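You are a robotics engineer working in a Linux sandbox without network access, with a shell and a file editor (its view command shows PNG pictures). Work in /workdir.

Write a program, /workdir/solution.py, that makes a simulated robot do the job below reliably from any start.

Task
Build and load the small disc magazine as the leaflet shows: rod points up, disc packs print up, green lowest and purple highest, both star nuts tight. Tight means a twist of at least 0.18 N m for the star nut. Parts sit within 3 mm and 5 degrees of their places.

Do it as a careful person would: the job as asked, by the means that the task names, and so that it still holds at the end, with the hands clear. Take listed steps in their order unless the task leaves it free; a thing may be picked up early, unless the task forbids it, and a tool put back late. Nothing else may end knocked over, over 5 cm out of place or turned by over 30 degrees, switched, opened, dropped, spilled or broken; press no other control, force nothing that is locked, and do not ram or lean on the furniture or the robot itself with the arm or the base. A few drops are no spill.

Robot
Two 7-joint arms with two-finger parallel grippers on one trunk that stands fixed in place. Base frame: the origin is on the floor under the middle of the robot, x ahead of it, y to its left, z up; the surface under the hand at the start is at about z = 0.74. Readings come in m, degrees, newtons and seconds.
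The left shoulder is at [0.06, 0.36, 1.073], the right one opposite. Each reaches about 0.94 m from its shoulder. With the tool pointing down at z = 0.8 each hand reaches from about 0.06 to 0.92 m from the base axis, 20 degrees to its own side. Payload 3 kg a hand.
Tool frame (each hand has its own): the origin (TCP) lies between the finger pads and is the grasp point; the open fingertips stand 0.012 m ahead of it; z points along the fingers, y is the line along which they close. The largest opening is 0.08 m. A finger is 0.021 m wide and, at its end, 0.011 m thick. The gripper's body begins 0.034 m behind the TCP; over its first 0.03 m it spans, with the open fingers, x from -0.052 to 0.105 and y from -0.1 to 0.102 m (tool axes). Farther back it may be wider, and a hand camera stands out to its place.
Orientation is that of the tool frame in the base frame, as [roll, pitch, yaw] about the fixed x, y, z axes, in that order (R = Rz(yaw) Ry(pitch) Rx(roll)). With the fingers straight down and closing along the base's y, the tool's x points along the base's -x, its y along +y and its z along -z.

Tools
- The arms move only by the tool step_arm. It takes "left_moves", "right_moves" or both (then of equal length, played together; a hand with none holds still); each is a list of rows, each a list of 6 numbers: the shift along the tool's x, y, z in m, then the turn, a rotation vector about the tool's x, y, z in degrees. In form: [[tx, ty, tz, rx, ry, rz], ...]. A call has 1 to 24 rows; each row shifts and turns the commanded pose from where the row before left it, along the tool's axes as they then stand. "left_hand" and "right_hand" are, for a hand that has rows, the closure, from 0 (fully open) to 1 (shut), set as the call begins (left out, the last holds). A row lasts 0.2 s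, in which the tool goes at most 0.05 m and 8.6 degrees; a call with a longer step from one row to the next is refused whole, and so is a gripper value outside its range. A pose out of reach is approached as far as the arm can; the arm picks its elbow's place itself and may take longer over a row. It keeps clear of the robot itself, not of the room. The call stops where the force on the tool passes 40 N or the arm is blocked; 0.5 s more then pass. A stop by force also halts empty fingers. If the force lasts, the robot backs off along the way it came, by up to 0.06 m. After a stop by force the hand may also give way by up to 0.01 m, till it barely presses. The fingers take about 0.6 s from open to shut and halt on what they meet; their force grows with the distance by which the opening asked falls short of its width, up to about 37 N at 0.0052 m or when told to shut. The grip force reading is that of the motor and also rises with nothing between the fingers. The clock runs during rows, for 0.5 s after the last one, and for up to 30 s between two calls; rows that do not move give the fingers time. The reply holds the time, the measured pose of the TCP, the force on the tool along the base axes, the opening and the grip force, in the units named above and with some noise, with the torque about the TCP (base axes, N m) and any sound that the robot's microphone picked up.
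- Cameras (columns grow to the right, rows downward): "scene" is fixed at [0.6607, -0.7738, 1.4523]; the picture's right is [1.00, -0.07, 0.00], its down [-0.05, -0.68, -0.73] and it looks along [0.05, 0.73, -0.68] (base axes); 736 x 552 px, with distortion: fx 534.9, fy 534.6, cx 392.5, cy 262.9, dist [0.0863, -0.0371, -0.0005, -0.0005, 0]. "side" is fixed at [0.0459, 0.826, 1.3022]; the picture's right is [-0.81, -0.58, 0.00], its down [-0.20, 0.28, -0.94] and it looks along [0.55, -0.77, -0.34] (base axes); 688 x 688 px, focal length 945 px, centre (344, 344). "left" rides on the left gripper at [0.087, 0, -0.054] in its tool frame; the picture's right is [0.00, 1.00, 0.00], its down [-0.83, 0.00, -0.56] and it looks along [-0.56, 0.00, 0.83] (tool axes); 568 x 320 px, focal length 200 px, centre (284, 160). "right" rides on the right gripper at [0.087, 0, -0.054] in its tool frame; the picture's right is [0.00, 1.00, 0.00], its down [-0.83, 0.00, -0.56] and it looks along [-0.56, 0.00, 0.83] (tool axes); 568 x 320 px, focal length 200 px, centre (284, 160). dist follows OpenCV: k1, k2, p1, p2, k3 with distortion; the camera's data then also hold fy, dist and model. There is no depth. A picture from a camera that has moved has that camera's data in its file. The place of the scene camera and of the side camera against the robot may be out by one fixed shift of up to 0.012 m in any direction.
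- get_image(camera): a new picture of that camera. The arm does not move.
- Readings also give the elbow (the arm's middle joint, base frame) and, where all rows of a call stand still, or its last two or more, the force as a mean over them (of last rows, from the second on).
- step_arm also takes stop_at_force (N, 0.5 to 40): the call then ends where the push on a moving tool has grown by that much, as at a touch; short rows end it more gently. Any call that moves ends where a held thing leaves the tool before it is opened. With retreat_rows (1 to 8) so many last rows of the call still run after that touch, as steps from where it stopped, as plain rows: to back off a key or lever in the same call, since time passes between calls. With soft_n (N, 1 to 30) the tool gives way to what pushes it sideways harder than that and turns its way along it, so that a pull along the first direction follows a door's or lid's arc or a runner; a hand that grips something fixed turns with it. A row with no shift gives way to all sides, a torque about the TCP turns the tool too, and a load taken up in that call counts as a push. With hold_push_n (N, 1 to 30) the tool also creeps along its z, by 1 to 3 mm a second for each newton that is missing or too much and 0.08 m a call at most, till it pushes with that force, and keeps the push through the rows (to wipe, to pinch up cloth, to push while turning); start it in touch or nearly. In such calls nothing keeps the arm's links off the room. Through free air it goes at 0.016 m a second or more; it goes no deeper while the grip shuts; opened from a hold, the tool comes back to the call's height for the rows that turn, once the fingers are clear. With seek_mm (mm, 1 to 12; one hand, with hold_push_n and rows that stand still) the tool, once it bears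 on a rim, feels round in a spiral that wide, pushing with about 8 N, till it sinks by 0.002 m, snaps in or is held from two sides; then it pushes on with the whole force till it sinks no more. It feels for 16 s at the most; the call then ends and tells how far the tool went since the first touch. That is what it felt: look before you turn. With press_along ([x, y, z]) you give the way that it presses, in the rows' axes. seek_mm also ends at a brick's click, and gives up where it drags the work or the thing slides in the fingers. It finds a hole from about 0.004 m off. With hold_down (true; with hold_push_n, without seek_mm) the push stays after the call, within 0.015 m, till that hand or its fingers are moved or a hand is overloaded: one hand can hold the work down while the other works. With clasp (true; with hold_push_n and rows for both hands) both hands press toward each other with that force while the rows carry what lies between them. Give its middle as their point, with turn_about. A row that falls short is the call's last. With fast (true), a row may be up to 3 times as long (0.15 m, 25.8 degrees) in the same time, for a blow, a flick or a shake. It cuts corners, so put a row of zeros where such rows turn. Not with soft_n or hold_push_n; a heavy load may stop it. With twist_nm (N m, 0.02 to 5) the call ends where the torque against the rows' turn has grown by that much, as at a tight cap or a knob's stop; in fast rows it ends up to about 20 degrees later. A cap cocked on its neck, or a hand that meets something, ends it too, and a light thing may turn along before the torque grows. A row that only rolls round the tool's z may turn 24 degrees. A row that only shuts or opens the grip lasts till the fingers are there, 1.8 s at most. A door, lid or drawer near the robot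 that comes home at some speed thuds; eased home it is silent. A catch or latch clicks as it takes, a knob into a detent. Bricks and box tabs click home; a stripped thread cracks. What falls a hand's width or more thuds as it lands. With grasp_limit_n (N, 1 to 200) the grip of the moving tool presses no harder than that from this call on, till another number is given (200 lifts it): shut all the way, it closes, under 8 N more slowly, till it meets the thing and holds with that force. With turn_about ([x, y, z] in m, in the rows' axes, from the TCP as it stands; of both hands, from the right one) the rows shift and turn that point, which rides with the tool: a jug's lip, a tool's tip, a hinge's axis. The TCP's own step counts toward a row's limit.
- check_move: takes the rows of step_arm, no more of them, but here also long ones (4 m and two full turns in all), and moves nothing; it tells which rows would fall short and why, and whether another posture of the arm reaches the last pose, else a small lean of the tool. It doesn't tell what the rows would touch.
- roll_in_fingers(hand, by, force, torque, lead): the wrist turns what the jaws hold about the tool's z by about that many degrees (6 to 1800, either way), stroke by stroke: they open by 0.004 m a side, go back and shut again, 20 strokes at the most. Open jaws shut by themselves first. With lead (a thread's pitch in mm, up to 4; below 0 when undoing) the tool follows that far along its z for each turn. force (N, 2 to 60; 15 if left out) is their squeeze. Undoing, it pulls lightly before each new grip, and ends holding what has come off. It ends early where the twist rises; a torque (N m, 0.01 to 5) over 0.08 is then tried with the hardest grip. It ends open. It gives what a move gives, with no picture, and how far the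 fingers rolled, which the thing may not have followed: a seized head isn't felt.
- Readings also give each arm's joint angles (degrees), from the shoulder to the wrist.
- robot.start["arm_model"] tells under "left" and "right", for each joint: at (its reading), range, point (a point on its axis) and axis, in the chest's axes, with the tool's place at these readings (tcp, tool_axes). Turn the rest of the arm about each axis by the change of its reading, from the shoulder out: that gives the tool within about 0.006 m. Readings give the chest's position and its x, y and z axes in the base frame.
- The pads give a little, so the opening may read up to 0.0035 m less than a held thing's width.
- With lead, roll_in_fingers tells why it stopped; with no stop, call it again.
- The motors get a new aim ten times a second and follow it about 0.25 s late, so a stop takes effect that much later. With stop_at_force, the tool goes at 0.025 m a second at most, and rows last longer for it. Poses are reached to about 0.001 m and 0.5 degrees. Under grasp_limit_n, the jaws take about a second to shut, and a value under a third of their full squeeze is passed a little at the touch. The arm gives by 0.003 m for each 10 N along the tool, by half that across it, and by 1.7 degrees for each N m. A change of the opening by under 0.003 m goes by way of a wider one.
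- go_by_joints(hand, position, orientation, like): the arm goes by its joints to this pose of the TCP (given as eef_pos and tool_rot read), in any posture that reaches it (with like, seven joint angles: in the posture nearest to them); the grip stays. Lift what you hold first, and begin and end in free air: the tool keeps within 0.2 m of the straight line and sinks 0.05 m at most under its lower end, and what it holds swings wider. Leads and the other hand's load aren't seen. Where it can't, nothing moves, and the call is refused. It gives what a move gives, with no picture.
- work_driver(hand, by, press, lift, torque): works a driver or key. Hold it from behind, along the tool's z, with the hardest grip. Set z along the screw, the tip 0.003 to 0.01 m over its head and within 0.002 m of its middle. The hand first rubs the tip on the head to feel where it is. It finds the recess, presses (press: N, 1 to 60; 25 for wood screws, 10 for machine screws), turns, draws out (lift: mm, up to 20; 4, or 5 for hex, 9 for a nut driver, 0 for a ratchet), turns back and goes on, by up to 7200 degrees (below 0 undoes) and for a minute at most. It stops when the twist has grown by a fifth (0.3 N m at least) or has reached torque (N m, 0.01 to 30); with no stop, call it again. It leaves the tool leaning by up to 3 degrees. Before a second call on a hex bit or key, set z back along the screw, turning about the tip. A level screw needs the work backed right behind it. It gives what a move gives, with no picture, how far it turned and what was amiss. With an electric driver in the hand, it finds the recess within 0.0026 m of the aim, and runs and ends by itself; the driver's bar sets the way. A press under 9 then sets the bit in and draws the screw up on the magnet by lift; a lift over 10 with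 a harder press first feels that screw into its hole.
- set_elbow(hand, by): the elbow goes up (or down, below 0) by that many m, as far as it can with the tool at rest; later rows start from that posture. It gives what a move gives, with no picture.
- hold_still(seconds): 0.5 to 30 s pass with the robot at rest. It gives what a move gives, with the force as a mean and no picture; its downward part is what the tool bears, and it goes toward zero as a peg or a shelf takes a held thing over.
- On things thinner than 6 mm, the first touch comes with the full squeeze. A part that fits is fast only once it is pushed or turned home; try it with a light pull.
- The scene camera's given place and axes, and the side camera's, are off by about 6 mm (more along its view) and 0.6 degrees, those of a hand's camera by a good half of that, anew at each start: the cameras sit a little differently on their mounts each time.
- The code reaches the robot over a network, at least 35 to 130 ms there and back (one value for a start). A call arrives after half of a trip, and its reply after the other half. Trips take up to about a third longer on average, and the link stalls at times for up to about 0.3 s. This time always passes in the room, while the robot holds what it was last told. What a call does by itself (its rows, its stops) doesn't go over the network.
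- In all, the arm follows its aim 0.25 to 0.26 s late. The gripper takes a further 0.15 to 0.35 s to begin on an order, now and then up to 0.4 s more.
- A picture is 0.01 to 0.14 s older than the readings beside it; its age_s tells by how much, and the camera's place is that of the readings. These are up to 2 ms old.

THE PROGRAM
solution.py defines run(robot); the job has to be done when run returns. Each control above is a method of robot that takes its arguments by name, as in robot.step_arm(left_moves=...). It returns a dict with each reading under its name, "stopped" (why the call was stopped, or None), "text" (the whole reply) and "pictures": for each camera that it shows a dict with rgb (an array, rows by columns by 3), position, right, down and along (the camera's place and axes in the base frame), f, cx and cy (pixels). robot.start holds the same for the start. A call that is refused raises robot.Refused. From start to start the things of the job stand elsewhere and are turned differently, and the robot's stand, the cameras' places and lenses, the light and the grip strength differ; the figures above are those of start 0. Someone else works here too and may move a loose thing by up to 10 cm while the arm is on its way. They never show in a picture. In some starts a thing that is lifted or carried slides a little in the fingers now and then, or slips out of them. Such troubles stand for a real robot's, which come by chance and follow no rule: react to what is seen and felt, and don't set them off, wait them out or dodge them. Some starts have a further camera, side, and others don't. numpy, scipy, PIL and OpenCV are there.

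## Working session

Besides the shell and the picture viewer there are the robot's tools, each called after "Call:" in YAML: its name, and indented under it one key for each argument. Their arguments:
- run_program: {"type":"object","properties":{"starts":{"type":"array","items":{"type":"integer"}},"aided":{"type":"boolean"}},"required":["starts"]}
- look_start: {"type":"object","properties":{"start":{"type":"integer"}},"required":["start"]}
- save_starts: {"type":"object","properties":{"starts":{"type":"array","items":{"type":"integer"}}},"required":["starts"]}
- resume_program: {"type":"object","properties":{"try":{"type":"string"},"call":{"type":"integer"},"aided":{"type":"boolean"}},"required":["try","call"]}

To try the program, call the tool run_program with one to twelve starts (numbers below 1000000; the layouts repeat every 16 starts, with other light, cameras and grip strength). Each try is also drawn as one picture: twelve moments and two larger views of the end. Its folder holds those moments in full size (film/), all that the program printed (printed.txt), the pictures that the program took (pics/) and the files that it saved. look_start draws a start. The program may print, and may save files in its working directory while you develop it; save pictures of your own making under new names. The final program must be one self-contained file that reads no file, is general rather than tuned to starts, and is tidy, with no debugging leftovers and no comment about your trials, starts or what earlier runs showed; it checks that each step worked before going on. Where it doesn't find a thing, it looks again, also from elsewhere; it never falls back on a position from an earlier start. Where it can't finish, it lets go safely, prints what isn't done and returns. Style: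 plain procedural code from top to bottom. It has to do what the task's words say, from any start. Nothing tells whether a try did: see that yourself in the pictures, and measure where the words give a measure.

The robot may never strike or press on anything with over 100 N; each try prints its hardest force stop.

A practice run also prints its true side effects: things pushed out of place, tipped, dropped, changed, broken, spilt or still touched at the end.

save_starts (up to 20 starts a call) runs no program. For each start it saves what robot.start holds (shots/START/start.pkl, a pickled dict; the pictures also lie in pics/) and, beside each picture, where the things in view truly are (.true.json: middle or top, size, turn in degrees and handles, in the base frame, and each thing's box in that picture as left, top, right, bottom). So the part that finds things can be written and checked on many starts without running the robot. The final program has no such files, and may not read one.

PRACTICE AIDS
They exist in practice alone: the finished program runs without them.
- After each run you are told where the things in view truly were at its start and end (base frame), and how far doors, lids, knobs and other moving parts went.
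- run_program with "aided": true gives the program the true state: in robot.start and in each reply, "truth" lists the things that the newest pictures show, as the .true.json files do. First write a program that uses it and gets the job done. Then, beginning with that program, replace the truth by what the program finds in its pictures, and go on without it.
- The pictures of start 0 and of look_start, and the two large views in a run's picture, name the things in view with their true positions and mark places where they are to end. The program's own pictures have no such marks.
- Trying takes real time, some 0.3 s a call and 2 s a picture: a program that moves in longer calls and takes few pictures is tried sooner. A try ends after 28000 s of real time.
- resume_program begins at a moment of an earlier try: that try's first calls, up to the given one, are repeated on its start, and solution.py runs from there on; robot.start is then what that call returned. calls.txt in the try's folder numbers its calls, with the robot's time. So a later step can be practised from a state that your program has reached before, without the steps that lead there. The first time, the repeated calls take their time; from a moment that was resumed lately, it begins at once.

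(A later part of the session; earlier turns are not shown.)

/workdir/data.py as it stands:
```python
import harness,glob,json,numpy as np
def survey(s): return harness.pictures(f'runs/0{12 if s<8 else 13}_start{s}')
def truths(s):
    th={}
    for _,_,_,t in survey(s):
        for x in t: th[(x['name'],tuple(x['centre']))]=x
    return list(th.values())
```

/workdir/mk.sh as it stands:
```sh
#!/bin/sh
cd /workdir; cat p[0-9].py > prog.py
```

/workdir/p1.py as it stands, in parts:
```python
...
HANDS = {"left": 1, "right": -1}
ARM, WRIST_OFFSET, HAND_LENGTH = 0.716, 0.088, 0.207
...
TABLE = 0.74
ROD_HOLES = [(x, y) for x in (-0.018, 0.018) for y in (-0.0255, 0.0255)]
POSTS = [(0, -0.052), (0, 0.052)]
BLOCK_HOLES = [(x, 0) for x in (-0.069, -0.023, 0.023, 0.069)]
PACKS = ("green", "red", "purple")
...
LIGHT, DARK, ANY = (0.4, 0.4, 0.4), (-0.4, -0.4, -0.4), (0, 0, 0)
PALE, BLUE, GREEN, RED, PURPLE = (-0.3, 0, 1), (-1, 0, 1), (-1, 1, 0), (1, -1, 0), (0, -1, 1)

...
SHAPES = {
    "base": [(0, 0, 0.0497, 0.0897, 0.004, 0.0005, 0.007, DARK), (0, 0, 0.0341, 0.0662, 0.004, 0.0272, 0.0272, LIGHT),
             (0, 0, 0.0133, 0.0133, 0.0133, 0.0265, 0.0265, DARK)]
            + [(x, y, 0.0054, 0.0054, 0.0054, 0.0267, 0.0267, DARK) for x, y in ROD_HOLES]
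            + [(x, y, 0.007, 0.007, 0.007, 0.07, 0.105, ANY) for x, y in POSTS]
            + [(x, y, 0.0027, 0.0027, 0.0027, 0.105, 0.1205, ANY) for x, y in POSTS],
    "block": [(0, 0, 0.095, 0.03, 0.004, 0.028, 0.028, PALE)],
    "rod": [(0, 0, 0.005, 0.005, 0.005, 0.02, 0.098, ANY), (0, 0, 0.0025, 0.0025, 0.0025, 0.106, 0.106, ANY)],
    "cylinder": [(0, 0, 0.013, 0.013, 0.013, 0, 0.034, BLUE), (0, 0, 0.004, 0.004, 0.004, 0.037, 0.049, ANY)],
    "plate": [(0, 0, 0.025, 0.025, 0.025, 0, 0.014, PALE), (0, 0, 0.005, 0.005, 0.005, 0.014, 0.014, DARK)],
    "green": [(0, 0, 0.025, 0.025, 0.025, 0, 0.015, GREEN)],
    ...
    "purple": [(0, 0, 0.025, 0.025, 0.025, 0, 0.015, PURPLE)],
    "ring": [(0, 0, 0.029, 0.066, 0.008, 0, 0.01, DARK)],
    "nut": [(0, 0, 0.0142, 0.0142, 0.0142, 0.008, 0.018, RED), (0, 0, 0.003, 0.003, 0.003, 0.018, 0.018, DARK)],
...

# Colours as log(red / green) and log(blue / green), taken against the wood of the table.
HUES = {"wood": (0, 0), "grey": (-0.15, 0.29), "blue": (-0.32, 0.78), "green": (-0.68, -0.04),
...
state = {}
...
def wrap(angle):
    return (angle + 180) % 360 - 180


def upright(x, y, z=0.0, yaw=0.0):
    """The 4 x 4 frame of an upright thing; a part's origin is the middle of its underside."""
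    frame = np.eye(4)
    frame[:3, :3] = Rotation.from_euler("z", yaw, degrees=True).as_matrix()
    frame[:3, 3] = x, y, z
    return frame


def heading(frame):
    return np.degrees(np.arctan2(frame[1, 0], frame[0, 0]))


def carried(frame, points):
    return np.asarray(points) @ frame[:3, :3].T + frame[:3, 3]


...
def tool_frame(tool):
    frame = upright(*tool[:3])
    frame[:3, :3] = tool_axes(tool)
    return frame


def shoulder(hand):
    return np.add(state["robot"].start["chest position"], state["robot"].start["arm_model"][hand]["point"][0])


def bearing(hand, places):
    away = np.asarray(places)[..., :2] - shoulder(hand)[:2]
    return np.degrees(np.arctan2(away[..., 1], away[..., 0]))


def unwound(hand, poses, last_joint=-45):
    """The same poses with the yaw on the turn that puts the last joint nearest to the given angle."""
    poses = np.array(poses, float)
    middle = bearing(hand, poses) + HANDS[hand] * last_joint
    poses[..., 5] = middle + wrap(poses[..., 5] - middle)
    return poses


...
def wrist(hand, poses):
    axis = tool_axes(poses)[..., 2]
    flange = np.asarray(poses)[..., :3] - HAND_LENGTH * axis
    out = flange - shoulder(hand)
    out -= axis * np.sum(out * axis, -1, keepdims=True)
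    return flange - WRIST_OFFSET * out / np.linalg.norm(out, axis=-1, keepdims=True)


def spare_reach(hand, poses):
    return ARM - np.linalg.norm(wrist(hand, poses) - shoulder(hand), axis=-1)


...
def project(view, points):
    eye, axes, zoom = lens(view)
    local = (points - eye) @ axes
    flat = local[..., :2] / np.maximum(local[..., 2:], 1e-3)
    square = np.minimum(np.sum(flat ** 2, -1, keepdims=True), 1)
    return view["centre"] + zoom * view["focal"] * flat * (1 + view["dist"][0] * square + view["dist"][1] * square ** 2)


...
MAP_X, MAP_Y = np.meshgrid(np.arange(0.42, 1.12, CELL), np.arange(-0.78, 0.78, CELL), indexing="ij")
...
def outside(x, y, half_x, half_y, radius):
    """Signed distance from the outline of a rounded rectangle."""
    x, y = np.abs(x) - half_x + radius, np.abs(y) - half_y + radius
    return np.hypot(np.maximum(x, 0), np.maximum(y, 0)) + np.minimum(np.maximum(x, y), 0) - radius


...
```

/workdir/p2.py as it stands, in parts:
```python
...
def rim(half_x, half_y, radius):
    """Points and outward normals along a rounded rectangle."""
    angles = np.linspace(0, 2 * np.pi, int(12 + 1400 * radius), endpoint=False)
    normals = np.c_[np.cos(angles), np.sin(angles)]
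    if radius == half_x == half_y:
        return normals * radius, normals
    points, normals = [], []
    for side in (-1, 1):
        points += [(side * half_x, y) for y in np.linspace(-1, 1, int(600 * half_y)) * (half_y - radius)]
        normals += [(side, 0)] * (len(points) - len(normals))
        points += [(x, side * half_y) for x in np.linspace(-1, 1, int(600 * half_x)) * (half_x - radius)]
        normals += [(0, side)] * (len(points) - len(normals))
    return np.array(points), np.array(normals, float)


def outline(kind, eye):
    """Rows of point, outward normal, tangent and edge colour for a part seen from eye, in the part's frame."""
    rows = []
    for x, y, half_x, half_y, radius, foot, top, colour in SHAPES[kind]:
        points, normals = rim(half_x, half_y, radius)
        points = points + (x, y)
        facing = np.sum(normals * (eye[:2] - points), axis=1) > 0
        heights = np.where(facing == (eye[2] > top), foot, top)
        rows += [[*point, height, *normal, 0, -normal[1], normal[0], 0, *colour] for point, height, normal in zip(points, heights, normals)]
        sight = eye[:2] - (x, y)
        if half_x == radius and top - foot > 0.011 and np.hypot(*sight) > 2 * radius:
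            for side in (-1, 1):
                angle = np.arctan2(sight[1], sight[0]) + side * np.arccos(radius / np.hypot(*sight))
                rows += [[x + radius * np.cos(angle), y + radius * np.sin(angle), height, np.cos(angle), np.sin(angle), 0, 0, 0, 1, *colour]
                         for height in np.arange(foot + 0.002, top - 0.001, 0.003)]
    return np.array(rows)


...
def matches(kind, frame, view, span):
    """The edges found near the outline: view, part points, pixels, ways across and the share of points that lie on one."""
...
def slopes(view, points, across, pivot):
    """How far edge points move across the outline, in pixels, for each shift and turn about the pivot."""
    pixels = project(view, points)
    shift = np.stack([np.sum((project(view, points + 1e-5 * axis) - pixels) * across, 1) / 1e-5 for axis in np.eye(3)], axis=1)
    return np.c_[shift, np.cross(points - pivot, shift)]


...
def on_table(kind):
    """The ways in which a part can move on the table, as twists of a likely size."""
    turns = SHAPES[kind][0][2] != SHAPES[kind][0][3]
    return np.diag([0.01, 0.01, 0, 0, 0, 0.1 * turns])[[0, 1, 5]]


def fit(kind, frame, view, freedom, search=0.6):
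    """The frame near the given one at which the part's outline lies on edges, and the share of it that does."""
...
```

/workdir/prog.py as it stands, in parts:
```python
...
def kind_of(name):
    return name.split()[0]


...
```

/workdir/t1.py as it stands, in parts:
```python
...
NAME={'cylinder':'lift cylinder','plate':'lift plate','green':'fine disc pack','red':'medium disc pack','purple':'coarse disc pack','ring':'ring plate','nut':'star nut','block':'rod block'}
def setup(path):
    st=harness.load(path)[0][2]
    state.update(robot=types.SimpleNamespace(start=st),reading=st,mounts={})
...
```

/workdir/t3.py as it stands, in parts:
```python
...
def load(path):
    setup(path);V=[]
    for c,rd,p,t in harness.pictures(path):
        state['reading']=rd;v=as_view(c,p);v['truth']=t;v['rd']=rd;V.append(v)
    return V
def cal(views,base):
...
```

View /workdir/v/a.png

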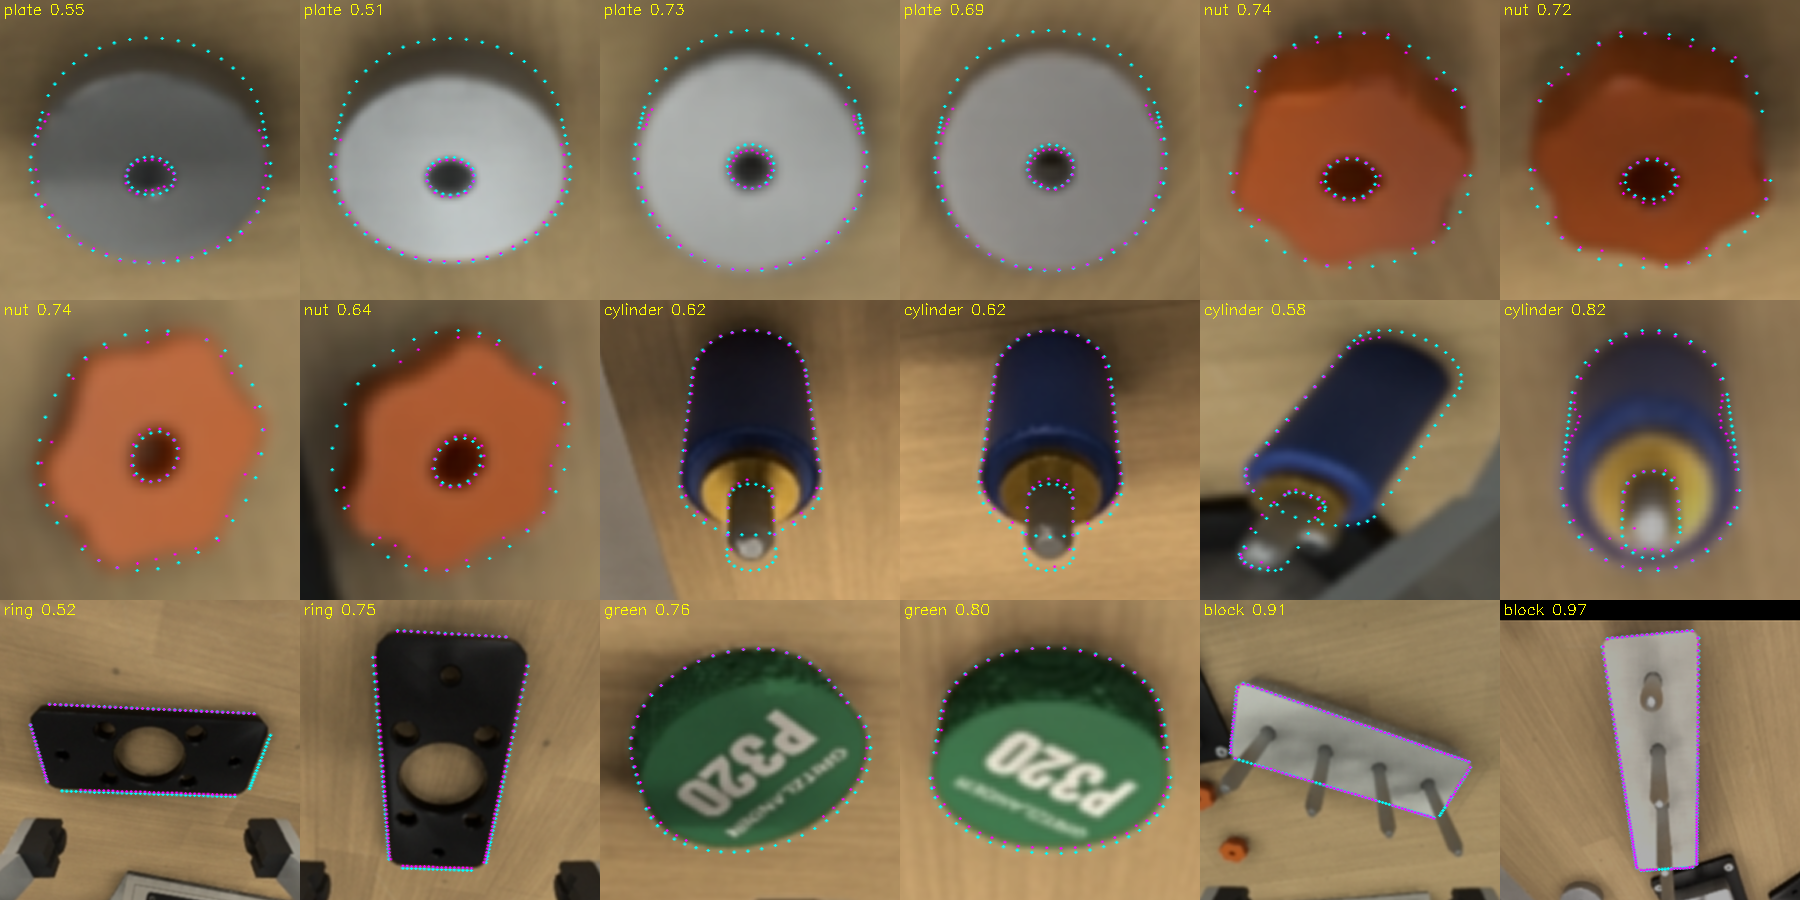

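```bash
cd /workdir; python - <<'EOF'
s=open('p1.py').read()
s=s.replace('''"plate": [(0, 0, 0.025, 0.025, 0.025, 0, 0.014, PALE), (0, 0, 0.005, 0.005, 0.005, 0.014, 0.014, DARK)]''','''"plate": [(0, 0, 0.0243, 0.0243, 0.0243, 0.014, 0.014, PALE), (0, 0, 0.0045, 0.0045, 0.0045, 0.014, 0.014, DARK)]''')
s=s.replace('''[(0, 0, 0.013, 0.013, 0.013, 0, 0.034, BLUE), (0, 0, 0.004, 0.004, 0.004, 0.037, 0.049, ANY)]''','''[(0, 0, 0.013, 0.013, 0.013, 0.001, 0.033, BLUE), (0, 0, 0.0088, 0.0088, 0.0088, 0.0365, 0.0365, YELLOW),
                 (0, 0, 0.004, 0.004, 0.004, 0.049, 0.049, None)]''')
s=s.replace("PALE, BLUE, GREEN, RED, PURPLE = (-0.3, 0, 1), (-1, 0, 1), (-1, 1, 0), (1, -1, 0), (0, -1, 1)","PALE, BLUE, YELLOW, GREEN, RED, PURPLE = (-0.3, 0, 1), (-1, 0, 1), (1, 0, -1), (-1, 1, 0), (1, -1, 0), (0, -1, 1)")
s=s.replace("(0, 0, 0.029, 0.066, 0.008, 0, 0.01, DARK)","(0, 0, 0.029, 0.066, 0.008, 0.0005, 0.009, DARK)")
open('p1.py','w').write(s)
s=open('p2.py').read()
s=s.replace("int(12 + 1400 * radius)","int(18 + 1000 * radius)")
s=s.replace("""    for x, y, half_x, half_y, radius, foot, top, colour in SHAPES[kind]:
""","""    for x, y, half_x, half_y, radius, foot, top, colour in (prism for prism in SHAPES[kind] if prism[-1]):
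""")
open('p2.py','w').write(s)
EOF
./mk.sh; cat > t7.py <<'EOF'
from t3 import *
obs=collections.defaultdict(list)
for s,y in [(9,-.13),(4,.07),(11,.02),(18,.07)]:
    V=load(f'runs/014_start{s}')
    for h in HANDS:
        W=[v for v in V if v['camera']==h];b,S=cal(W,upright(.731,y+.001,TABLE))
        print(s,h,b[:2,3].round(4),heading(b).round(2),(state['mounts'][h]*1000).round(1),np.median(abs(np.concatenate([np.sum((f-project(v,carried(b,P)))*a,1) for v,P,f,a,_ in S]))).round(3))
        for v in W:
          for t in v['truth']:
            k=[k for k,n in NAME.items() if n==t['name']]
            if not k:continue
            k=k[0];F=upright(*t['centre'][:2],TABLE,t['yaw']+(90 if k=='ring' else 0))
            dist=np.linalg.norm(F[:3,3]-v['position']);px=project(v,F[:3,3])
            if dist>.3 or not(60<px[0]<500 and 20<px[1]<230):continue
            G,sup=fit(k,F,v,on_table(k),.4)
            if sup<.5:continue
            _,P,f,a,_=matches(k,G,v,2);X=carried(G,P);J=slopes(v,X,a,G[:3,3]);r=np.sum((f-project(v,X))*a,1)
            r=r+J[:,:2]@(G-F)[:2,3]
            gl=J[:,:3]@G[:3,:3]*1e-3;D=[]
            for p,g in zip(P,gl):
                d={}
                for i,(x,y_,hx,hy,rad,foot,top,c) in enumerate(SHAPES[k]):
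                    if abs(outside(p[0]-x,p[1]-y_,hx,hy,rad))<1e-5 and foot-1e-6<p[2]<top+1e-6:
                        if hx==hy:d['r%d'%i]=g[:2]@p[:2]/rad
                        else:
                            ax=0 if abs(p[0])>hx-1e-5 else 1;d['h%s'%'xy'[ax]]=g[ax]*np.sign(p[ax])
                        if abs(p[2]-top)<1e-6:d['top%d'%i]=g[2]
                        elif abs(p[2]-foot)<1e-6:d['foot%d'%i]=g[2]
                D.append(d)
            obs['pack' if k in PACKS else k].append(((s,h,*t['centre'][:2]),J[:,[0,1,5]]*1e-3,D,r,sup,dist))
for k,O in obs.items():
    inst={};cols={}
    for o in O:
        inst.setdefault(o[0],len(inst))
        for d in o[2]:
            for c in d:cols.setdefault(c,len(cols))
    n=3*len(inst);M=[]
    for key,J,D,r,*_ in O:
        m=np.zeros((len(r),n+len(cols)));m[:,3*inst[key]:3*inst[key]+3]=J
        for j,d in enumerate(D):
            for c,v in d.items():m[j,n+cols[c]]=v
        M.append(m)
    M=np.vstack(M);R=np.concatenate([o[3] for o in O]);x=np.zeros(M.shape[1]);pr=np.r_[np.tile([10,10,.01],len(inst)),np.full(len(cols),.1)]
    for it in range(20):
        w=1/(.2+(R-M@x)**2);H=(M.T*w)@M+np.diag(pr);x=np.linalg.solve(H,(M.T*w)@R)
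    print(k,len(O),'sup',np.percentile([o[4] for o in O],[10,50]).round(2),'res',np.median(abs(R-M@x)).round(2),{c:round(float(x[n+i]),2) for c,i in cols.items()},'pos',x[:n].reshape(-1,3)[:,:2].mean(0).round(2),x[:n].reshape(-1,3)[:,:2].std(0).round(2))
EOF
python t7.py
```

```text
9 left [ 0.73   -0.1296] -0.0 [ 0.   2.4 -0.5 -0.7 -0.5  2.8  0.4] 0.22
9 right [ 0.7293 -0.13  ] -0.0 [-1.9  1.1  1.2 -4.6  1.3 -8.1  1.7] 0.218
4 left [0.7293 0.0698] -0.0 [-0.9  7.1 -2.1 -0.2  8.4 -0.  -1.5] 0.233
4 right [0.7301 0.069 ] -0.07 [ 0.8 -2.4  1.9  6.4 -1.4 -0.1 -0.6] 0.278
11 left [0.7301 0.0204] 0.0 [ 1.7 -0.4 -9.3 -1.3  1.3 -5.8  0.3] 0.349
11 right [0.7296 0.0197] -0.0 [-1.8 -1.8  3.7  2.4 -8.4 -8.2 -0.9] 0.216
18 left [0.73   0.0695] 0.03 [ 1.2 -0.2  6.5  8.4  4.3  0.3  1.8] 0.215
18 right [0.7303 0.0692] 0.02 [ 0.3 -2.3  0.1 -5.   1.  -1.4 -0.9] 0.2
plate 25 sup [0.91 1.  ] res 0.24 {'r0': 0.21, 'top0': -1.16, 'r1': 0.27, 'top1': -0.58} pos [-0.18 -0.03] [0.37 0.44]
pack 55 sup [0.67 0.88] res 0.2 {'r0': -0.38, 'top0': -0.74, 'foot0': 0.63} pos [-0.28  0.05] [0.37 0.49]
ring 15 sup [1. 1.] res 0.13 {'hx': -0.36, 'top0': 0.13, 'hy': -0.36, 'foot0': -0.51} pos [-0.15 -0.01] [0.55 0.67]
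block 12 sup [0.89 0.93] res 0.12 {'hx': -0.01, 'top0': -0.62, 'hy': 0.04} pos [-0.11  0.33] [0.21 0.29]
cylinder 21 sup [0.79 0.88] res 0.23 {'r0': -0.53, 'top0': 1.37, 'foot0': 0.07, 'r1': 0.07, 'top1': -0.96} pos [-0.32  0.04] [0.37 0.49]
nut 45 sup [0.66 0.77] res 0.3 {'r0': -0.95, 'top0': -0.79, 'foot0': -1.79, 'r1': 0.19, 'top1': -0.83} pos [-0.09 -0.12] [0.41 0.47]
```

```bash
cd /workdir; python - <<'EOF'
import re
s=open('p1.py').read()
a=s.index('    "block": [(0, 0, 0.095');b=s.index('# Colours as log')
s=s[:a]+'''    "block": [(0, 0, 0.095, 0.03, 0.004, 0.0274, 0.0274, PALE)],
    "rod": [(0, 0, 0.005, 0.005, 0.005, 0.02, 0.098, ANY), (0, 0, 0.003, 0.003, 0.003, 0.106, 0.106, None)],
    "cylinder": [(0, 0, 0.0125, 0.0125, 0.0125, 0.001, 0.034, BLUE), (0, 0, 0.0089, 0.0089, 0.0089, 0.0355, 0.0355, YELLOW),
                 (0, 0, 0.004, 0.004, 0.004, 0.049, 0.049, None)],
    "plate": [(0, 0, 0.0245, 0.0245, 0.0245, 0.0128, 0.0128, PALE), (0, 0, 0.0048, 0.0048, 0.0048, 0.0134, 0.0134, DARK)],
    "green": [(0, 0, 0.0246, 0.0246, 0.0246, 0.0006, 0.0143, GREEN)],
    "red": [(0, 0, 0.0246, 0.0246, 0.0246, 0.0006, 0.0143, RED)],
    "purple": [(0, 0, 0.0246, 0.0246, 0.0246, 0.0006, 0.0143, PURPLE)],
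    "ring": [(0, 0, 0.0286, 0.0656, 0.008, 0, 0.0091, DARK)],
    "nut": [(0, 0, 0.0135, 0.0135, 0.0135, 0.0065, 0.0172, RED), (0, 0, 0.0032, 0.0032, 0.0032, 0.0172, 0.0172, DARK)],
}

'''+s[b:]
open('p1.py','w').write(s)
EOF
cat > p5.py <<'EOF'


# ---------------------------------------------------------------- choosing how to hold and place a part

# Width across the fingers and height of the fingertips over the part's foot: to fit a part, and to shift it.
FITTING_GRIP = {"cylinder": (0.008, 0.0385), "plate": (0.05, 0.005), "rod": (0.01, 0.078), "ring": (0.058, 0.0025),
                "nut": (0.03, 0.0075), **{colour: (0.05, 0.006) for colour in PACKS}}
SHIFTING_GRIP = {**FITTING_GRIP, "cylinder": (0.026, 0.018), "nut": (0.03, 0.006), **{colour: (0.05, 0.004) for colour in PACKS}}
GAP = 0.004


def ball_box(low, high, radius):
    """Balls (x, y, z, radius) that line the inside of a box."""
    ranges = [np.linspace(a + radius, b - radius, int((b - a - 2 * radius) / (1.4 * radius)) + 2) for a, b in zip(low, high)]
    grid = np.stack(np.meshgrid(*ranges), -1).reshape(-1, 3)
    grid = grid[((grid == grid.min(0)) | (grid == grid.max(0))).any(1)]
    return np.c_[grid, np.full(len(grid), radius)]


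BODY = np.vstack([ball_box((-0.031, -0.1, -0.075), (0.031, 0.102, -0.034), 0.007),
                  ball_box((-0.052, -0.016, -0.09), (-0.03, 0.016, -0.045), 0.006),
                  ball_box((0.075, -0.0135, -0.085), (0.11, 0.0135, -0.048), 0.006),
                  np.linspace((0.03, 0, -0.095, 0.007), (0.085, 0, -0.064, 0.007), 8),
                  [(0, 0.054, -0.0795, 0.0557), (0, -0.054, -0.085, 0.055), (0, 0, -0.078, 0.042), (0, 0.04, -0.148, 0.04)],
                  np.linspace((0, 0, -0.12, 0.048), (0, 0, -0.24, 0.055), 5)])
FINGER = np.array([(x, out, z, 0.003) for x in np.linspace(-0.0075, 0.0075, 4) for z in np.linspace(0.009, -0.034, 9)
                   for out in (0.003, 0.009 + 0.33 * (0.009 - z))])


def obstacles(without=()):
    """Rows of x, y, cosine and sine of the turn, half length, half width, corner radius and top for all known things."""
    return np.array([[*carried(frame, (x, y, 0))[:2], frame[0, 0], frame[1, 0], *np.add(size, 0.0004), frame[2, 3] + top + 0.0007]
                     for name, frame in state["things"].items() if name not in without
                     for x, y, *size, _, top, _ in SHAPES[kind_of(name)]])


def distances(points, prisms):
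    """Distance of each point (columns) from each prism (rows)."""
    x, y, cos, sin, half_x, half_y, radius, top = prisms.T[:, :, None]
    x, y = points[:, 0] - x, points[:, 1] - y
    side, above = outside(cos * x + sin * y, cos * y - sin * x, half_x, half_y, radius), points[:, 2] - top
    return np.where((side > 0) & (above > 0), np.hypot(side, above), np.maximum(side, above))


def room(hand, tool, width, prisms):
    """The least distance of hand, wrist and forearm from the things on the table and from the leaflet."""
    finger = FINGER + (0, width / 2, 0, 0)
    balls = np.vstack([finger, finger * (1, -1, 1, 1), BODY])
    balls[:, :3] = carried(tool_frame(tool), balls[:, :3])
    joint = wrist(hand, tool)
    back = (shoulder(hand) - joint) / ARM
    sideways = np.array([-back[1], back[0], 0])
    balls = np.vstack([balls] + [[*(joint + along * back + out * sideways + (0, 0, along / 10)), 0.055]
                                 for along in (0, 0.06, 0.12, 0.18) for out in (-0.05, 0, 0.05)])
    x, y, z, radius = balls.T
    leaflet = 0.85 * (np.interp(y, MAP_Y[0], state["far edge"]) - x) + 0.5 * (z - TABLE) - radius - 0.005
    table = (z - radius - TABLE)[2 * len(FINGER):] - 0.004
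    balls = balls[z - radius < prisms[:, -1].max() + 0.02]
    things = distances(balls, prisms) - balls[:, 3]
    return min(things.min(initial=0.02), leaflet.min(), table.min())


def as_poses(hand, frames):
    roll, pitch, yaw = Rotation.from_matrix(frames[:, :3, :3]).as_euler("xyz", degrees=True).T
    return unwound(hand, np.c_[frames[:, :3, 3], wrap(roll - 180), -pitch, yaw - 180])


def easiest(hand, frames, width, prisms, least_room):
    """Of these tool frames, the one with most room, reach and wrist travel to spare, as (ease, pose); or None."""
    poses = as_poses(hand, np.array(frames))
    spare = spare_reach(hand, poses)
    wound = np.abs(HANDS[hand] * (poses[:, 5] - bearing(hand, poses)) + 45)
    comfort = np.minimum(spare, 0.025) / 0.04 - 0.4 * (wound / 145) ** 3
    best = None
    for index in np.argsort(-comfort):
        if best and best[0] >= comfort[index] + 1:
            break
        if spare[index] > 0 and wound[index] < 145:
            free = room(hand, poses[index], width, prisms)
            ease = comfort[index] + min(free / 0.008, 1)
            if free > least_room and (best is None or ease > best[0]):
                best = ease, poses[index]
    return best


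def turns_of(kind, frame):
    """All the frames in which a part lies the same way."""
    return [frame @ upright(0, 0, 0, yaw) for yaw in range(0, 360, 180 if kind == "ring" else 5)]


def grips(kind, fitting):
    """Ways to hold an upright part, plainest first, as (awkwardness, tool frame in the part's frame, width)."""
    width, tips = (FITTING_GRIP if fitting else SHIFTING_GRIP)[kind]
    ways = []
    for pitch in range(-45, 46, 5):
        tilt = np.radians(abs(pitch))
        z = tips + 0.012 * np.cos(tilt) + 0.0105 * np.sin(tilt)
        shifts = (0,) if fitting else (-0.04, -0.02, 0, 0.02, 0.04) if kind == "ring" else (-0.006, 0, 0.006)
        for shift in shifts:
            for roll in (0,) if fitting else (-6, 0, 6):
                grip = upright(0, 0, 0, 90) @ tool_frame([shift, 0, z, roll, pitch, 0])
                ways.append((abs(pitch) / 40 + abs(shift) / max(shifts[-1], 0.001) / 2 + abs(roll) / 8, grip, width))
    return sorted(ways, key=lambda way: way[0])


def levelled(grip):
    """The grip as it is once the pads have squared the part between them."""
    grip = grip.copy()
    grip[:3, :3] = grip[:3, :3] @ Rotation.from_euler("x", -np.arctan2(grip[2, 1], -grip[2, 2])).as_matrix()
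    return grip


def plan_move(name, goals, fitting):
    """The easiest way to take a part from where it is to one of the goal frames, or None."""
    kind, prisms, best = kind_of(name), obstacles([name]), None
    starts = turns_of(kind, state["things"][name])
    for awkward, grip, width in grips(kind, fitting):
        if best and best["ease"] > 3.25 - awkward:
            break
        for hand in HANDS:
            take = easiest(hand, [start @ grip for start in starts], width + 2 * GAP, prisms, 0.002)
            put = take and easiest(hand, [goal @ levelled(grip) for goal in goals], width + 2 * GAP, prisms, 0.001)
            if put and (best is None or take[0] + put[0] - awkward > best["ease"]):
                best = {"ease": take[0] + put[0] - awkward, "hand": hand, "take": take[1], "put": put[1], "width": width}
    return best
EOF
./mk.sh; cat > t8.py <<'EOF'
from t1 import *
import sys
np.set_printoptions(suppress=True,linewidth=200,precision=3)
BY=[-.03,.17,.07,-.03,.07,.07,-.03,-.13,-.03,-.13,.02,.02,-.03,-.03,.02,.07]
def world(s):
    setup(f'runs/0{12 if s<8 else 13}_start{s}');T=truths(s);th={'base':upright(.73,BY[s],TABLE)};n=0
    for t in T:
        k=[k for k,m in NAME.items() if m==t['name']]
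        if not k:continue
        k=k[0];F=upright(*t['centre'][:2],TABLE,t['yaw']+(90 if k=='ring' else 0))
        if k=='nut':n+=1;k='nut %d'%n
        th[k]=F
    for i,(x,y) in enumerate(BLOCK_HOLES):th['rod %d'%(i+1)]=th['block']@upright(x,y,.008)
    state['things']=th;state['far edge']=np.full(MAP_Y.shape[1],1.0)
    return th
def show(p):return None if p is None else '%s e%.1f p%d y%d>%d'%(p['hand'][0],p['ease'],p['take'][4].round(),p['take'][5],p['put'][5])+(' r%d'%p['take'][3].round() if abs(p['take'][3])>1 else '')
if __name__=='__main__':
 for s in range(16):
    th=world(s);B=th['base'];t0=time.time();out=[]
    steps=[('cylinder',(0,0,.008),.004),('plate',(0,0,.045),.004)]+[('rod',(x,y,.008),0) for x,y in ROD_HOLES[::-1]]+[('green',(0,0,.059),.005),('red',(0,0,.074),0),('purple',(0,0,.089),0),('ring',(0,0,.105),0)]+[('nut',(x,y,.115),0) for x,y in POSTS]
    done=set()
    for k,p,dr in steps:
        seat=B@upright(*p);names=[n for n in th if kind_of(n)==k and n not in done]
        P=[(plan_move(n,turns_of(k,seat@upright(0,0,dr)),True),n) for n in names]
        ok=[x for x in P if x[0]]
        if ok:
            pl,n=max(ok,key=lambda x:x[0]['ease'])
            if pl['ease']<1.5:out.append('%s:%s'%(n,show(pl)))
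        else:
            n=names[0];pl=plan_move(n,turns_of('green',upright(.6,.5*np.sign(th[n][1,3]),TABLE))[::3],False)
            out.append('%s RELAY %s'%(n,show(pl)))
        th[n]=seat;done.add(n)
    print(s,round(time.time()-t0),'; '.join(out),flush=True)
EOF
timeout 570 python t8.py
```

```text
0 13 nut 2 RELAY None
1 11 plate RELAY l e2.4 p-20 y5>-30; ring:r e1.0 p-30 y86>89; nut 1 RELAY l e1.3 p-25 y-47>-30
2 8 
3 9 
4 34 plate RELAY l e1.9 p-10 y-27>-30; nut 1 RELAY None; nut 2 RELAY None
5 10 ring RELAY r e2.7 p-10 y103>29
6 9 ring RELAY r e2.6 p-5 y115>29
7 15 
8 21 green RELAY r e3.0 p-5 y7>29
9 13 cylinder RELAY l e3.2 p0 y-58>-30; ring RELAY r e0.6 p30 y117>59 r6
10 5 cylinder:l e1.2 p-5 y-3>-90
11 29 green RELAY r e3.0 p-10 y5>30; ring RELAY r e1.7 p-25 y60>30; nut 1 RELAY None; nut 2 RELAY None
12 12 
13 11 green RELAY r e1.5 p40 y183>29; nut 1 RELAY None
14 25 red RELAY None
15 26 cylinder RELAY l e1.2 p40 y-180>-30; red RELAY r e1.4 p40 y176>30; nut 1 RELAY None
```

```bash
cd /workdir; cat > t9.py <<'EOF'
from t8 import *
def probe(name,rolls=(-6,0,6),shifts=(-.006,0,.006),without=()):
    k=kind_of(name);F=state['things'][name];pr=obstacles([name,*without]);w,tips=SHIFTING_GRIP[k];best=[]
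    for h in HANDS:
      for pitch in range(-45,46,5):
        t=np.radians(abs(pitch));z=tips+.012*np.cos(t)+.0105*np.sin(t)
        for roll in rolls:
          for sh in shifts:
            fr=np.array([f@upright(0,0,0,90)@tool_frame([sh,0,z+abs(np.sin(np.radians(roll)))*w/2,roll,pitch,0]) for f in turns_of(k,F)[::2]])
            P=as_poses(h,fr);sp=spare_reach(h,P);wo=np.abs(HANDS[h]*(P[:,5]-bearing(h,P))+45)
            for p,a,b in zip(P,sp,wo):
                if a>0 and b<145:best.append((round(room(h,p,w+.008,pr)*1000,1),h[0],round(a*1000),p[3:].round().tolist(),sh))
    return sorted(best)[::-1][:2]
for s,names in((0,['nut 1','nut 2']),(4,['nut 1','nut 2']),(11,['nut 1','nut 2']),(13,['nut 1','nut 2']),(14,['red']),(15,['nut 1','nut 2'])):
    th=world(s)
    for n in names:
        d=th[n][:2,3]-th['base'][:2,3]
        if d[0]<.03 or abs(d[1])>.12:continue
        print(s,n,th[n][:2,3],'rel',d,[round(float(np.hypot(*(th[n][:2,3]-shoulder(h)[:2]))),3) for h in HANDS],probe(n,rolls=(0,)),'\n      noblock',probe(n,rolls=(0,),without=[k for k in th if k!='base']),'\n      roll',probe(n,rolls=(-20,-10,10,20),shifts=(0,)),flush=True)
EOF
timeout 570 python t9.py
```

```text
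0 nut 2 [ 0.867 -0.063] rel [ 0.137 -0.033] [0.911, 0.86] [(np.float64(14.6), 'r', 0, [0.0, 20.0, 202.0], 0.006), (np.float64(9.9), 'r', 10, [0.0, 25.0, 192.0], 0.006)] 
      noblock [(np.float64(14.6), 'r', 0, [0.0, 20.0, 202.0], 0.006), (np.float64(9.9), 'r', 10, [0.0, 25.0, 192.0], 0.006)] 
      roll [(np.float64(10.8), 'r', 5, [20.0, 15.0, 142.0], 0), (np.float64(10.8), 'r', 5, [-20.0, -15.0, -38.0], 0)]
4 nut 1 [0.9   0.094] rel [0.17  0.024] [0.881, 0.955] [(np.float64(-21.7), 'l', 4, [0.0, 35.0, -186.0], 0.006), (np.float64(-21.7), 'l', 4, [0.0, -35.0, -6.0], -0.006)] 
      noblock [(np.float64(-12.9), 'l', 12, [0.0, 45.0, -196.0], 0.006), (np.float64(-15.1), 'l', 10, [0.0, 40.0, -196.0], 0.006)] 
      roll [(np.float64(-20.1), 'l', 1, [20.0, -30.0, 24.0], 0), (np.float64(-20.1), 'l', 1, [-20.0, 30.0, -156.0], 0)]
4 nut 2 [0.797 0.079] rel [0.067 0.009] [0.789, 0.858] [(np.float64(8.1), 'l', 1, [0.0, -0.0, -3.0], 0.006), (np.float64(7.4), 'l', 1, [0.0, -0.0, -183.0], -0.006)] 
      noblock [(np.float64(8.1), 'l', 1, [0.0, -0.0, -3.0], 0.006), (np.float64(7.4), 'l', 1, [0.0, -0.0, -183.0], -0.006)] 
      roll [(np.float64(10.2), 'l', 12, [-20.0, -0.0, -193.0], 0), (np.float64(7.3), 'l', 23, [-20.0, -0.0, -183.0], 0)]
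11 nut 1 [0.807 0.06 ] rel [0.077 0.04 ] [0.805, 0.857] [(np.float64(11.5), 'l', 1, [0.0, 5.0, -194.0], -0.006), (np.float64(6.1), 'l', 1, [0.0, 5.0, -204.0], -0.006)] 
      noblock [(np.float64(17.3), 'l', 1, [0.0, 5.0, -184.0], -0.006), (np.float64(16.5), 'l', 0, [0.0, 5.0, -174.0], -0.006)] 
      roll [(np.float64(7.7), 'l', 5, [10.0, -5.0, -24.0], 0), (np.float64(7.2), 'l', 5, [-10.0, 5.0, -204.0], 0)]
11 nut 2 [0.88  0.062] rel [0.15  0.042] [0.872, 0.922] [(np.float64(2.9), 'l', 18, [0.0, 40.0, -199.0], 0.006), (np.float64(1.7), 'l', 17, [0.0, 40.0, -209.0], 0.006)] 
      noblock [(np.float64(2.9), 'l', 18, [0.0, 40.0, -199.0], 0.006), (np.float64(1.7), 'l', 17, [0.0, 40.0, -209.0], 0.006)] 
      roll [(np.float64(1.2), 'l', 16, [-20.0, 40.0, -169.0], 0), (np.float64(0.6), 'l', 1, [20.0, -25.0, 41.0], 0)]
13 nut 1 [0.874 0.038] rel [0.144 0.068] [0.875, 0.906] [(np.float64(14.0), 'l', 4, [0.0, 30.0, -206.0], 0.006), (np.float64(11.6), 'l', 5, [0.0, 35.0, -206.0], 0)] 
      noblock [(np.float64(14.0), 'l', 4, [0.0, 30.0, -206.0], 0.006), (np.float64(11.9), 'l', 4, [0.0, 30.0, -196.0], 0.006)] 
      roll [(np.float64(14.2), 'l', 3, [-10.0, 35.0, -206.0], 0), (np.float64(10.7), 'l', 6, [-10.0, 35.0, -196.0], 0)]
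14 red [0.813 0.032] rel [0.083 0.012] [0.821, 0.849] [(np.float64(3.6), 'l', 2, [-0.0, -10.0, 4.0], 0), (np.float64(3.4), 'l', 2, [0.0, 10.0, -176.0], 0)] 
      noblock [(np.float64(3.6), 'l', 2, [-0.0, -10.0, 4.0], 0), (np.float64(3.4), 'l', 2, [0.0, 10.0, -176.0], 0)] 
      roll [(np.float64(19.9), 'l', 1, [-20.0, -0.0, -176.0], 0), (np.float64(19.0), 'l', 5, [-20.0, 5.0, -186.0], 0)]
15 nut 1 [0.809 0.025] rel [ 0.079 -0.045] [0.821, 0.842] [(np.float64(8.8), 'l', 1, [0.0, 10.0, -195.0], -0.006), (np.float64(8.1), 'l', 1, [0.0, -10.0, -15.0], 0.006)] 
      noblock [(np.float64(8.8), 'l', 1, [0.0, 10.0, -195.0], -0.006), (np.float64(8.1), 'l', 1, [0.0, -10.0, -15.0], 0.006)] 
      roll [(np.float64(11.9), 'l', 0, [-10.0, 5.0, -185.0], 0), (np.float64(10.6), 'l', 4, [-10.0, 5.0, -175.0], 0)]
```

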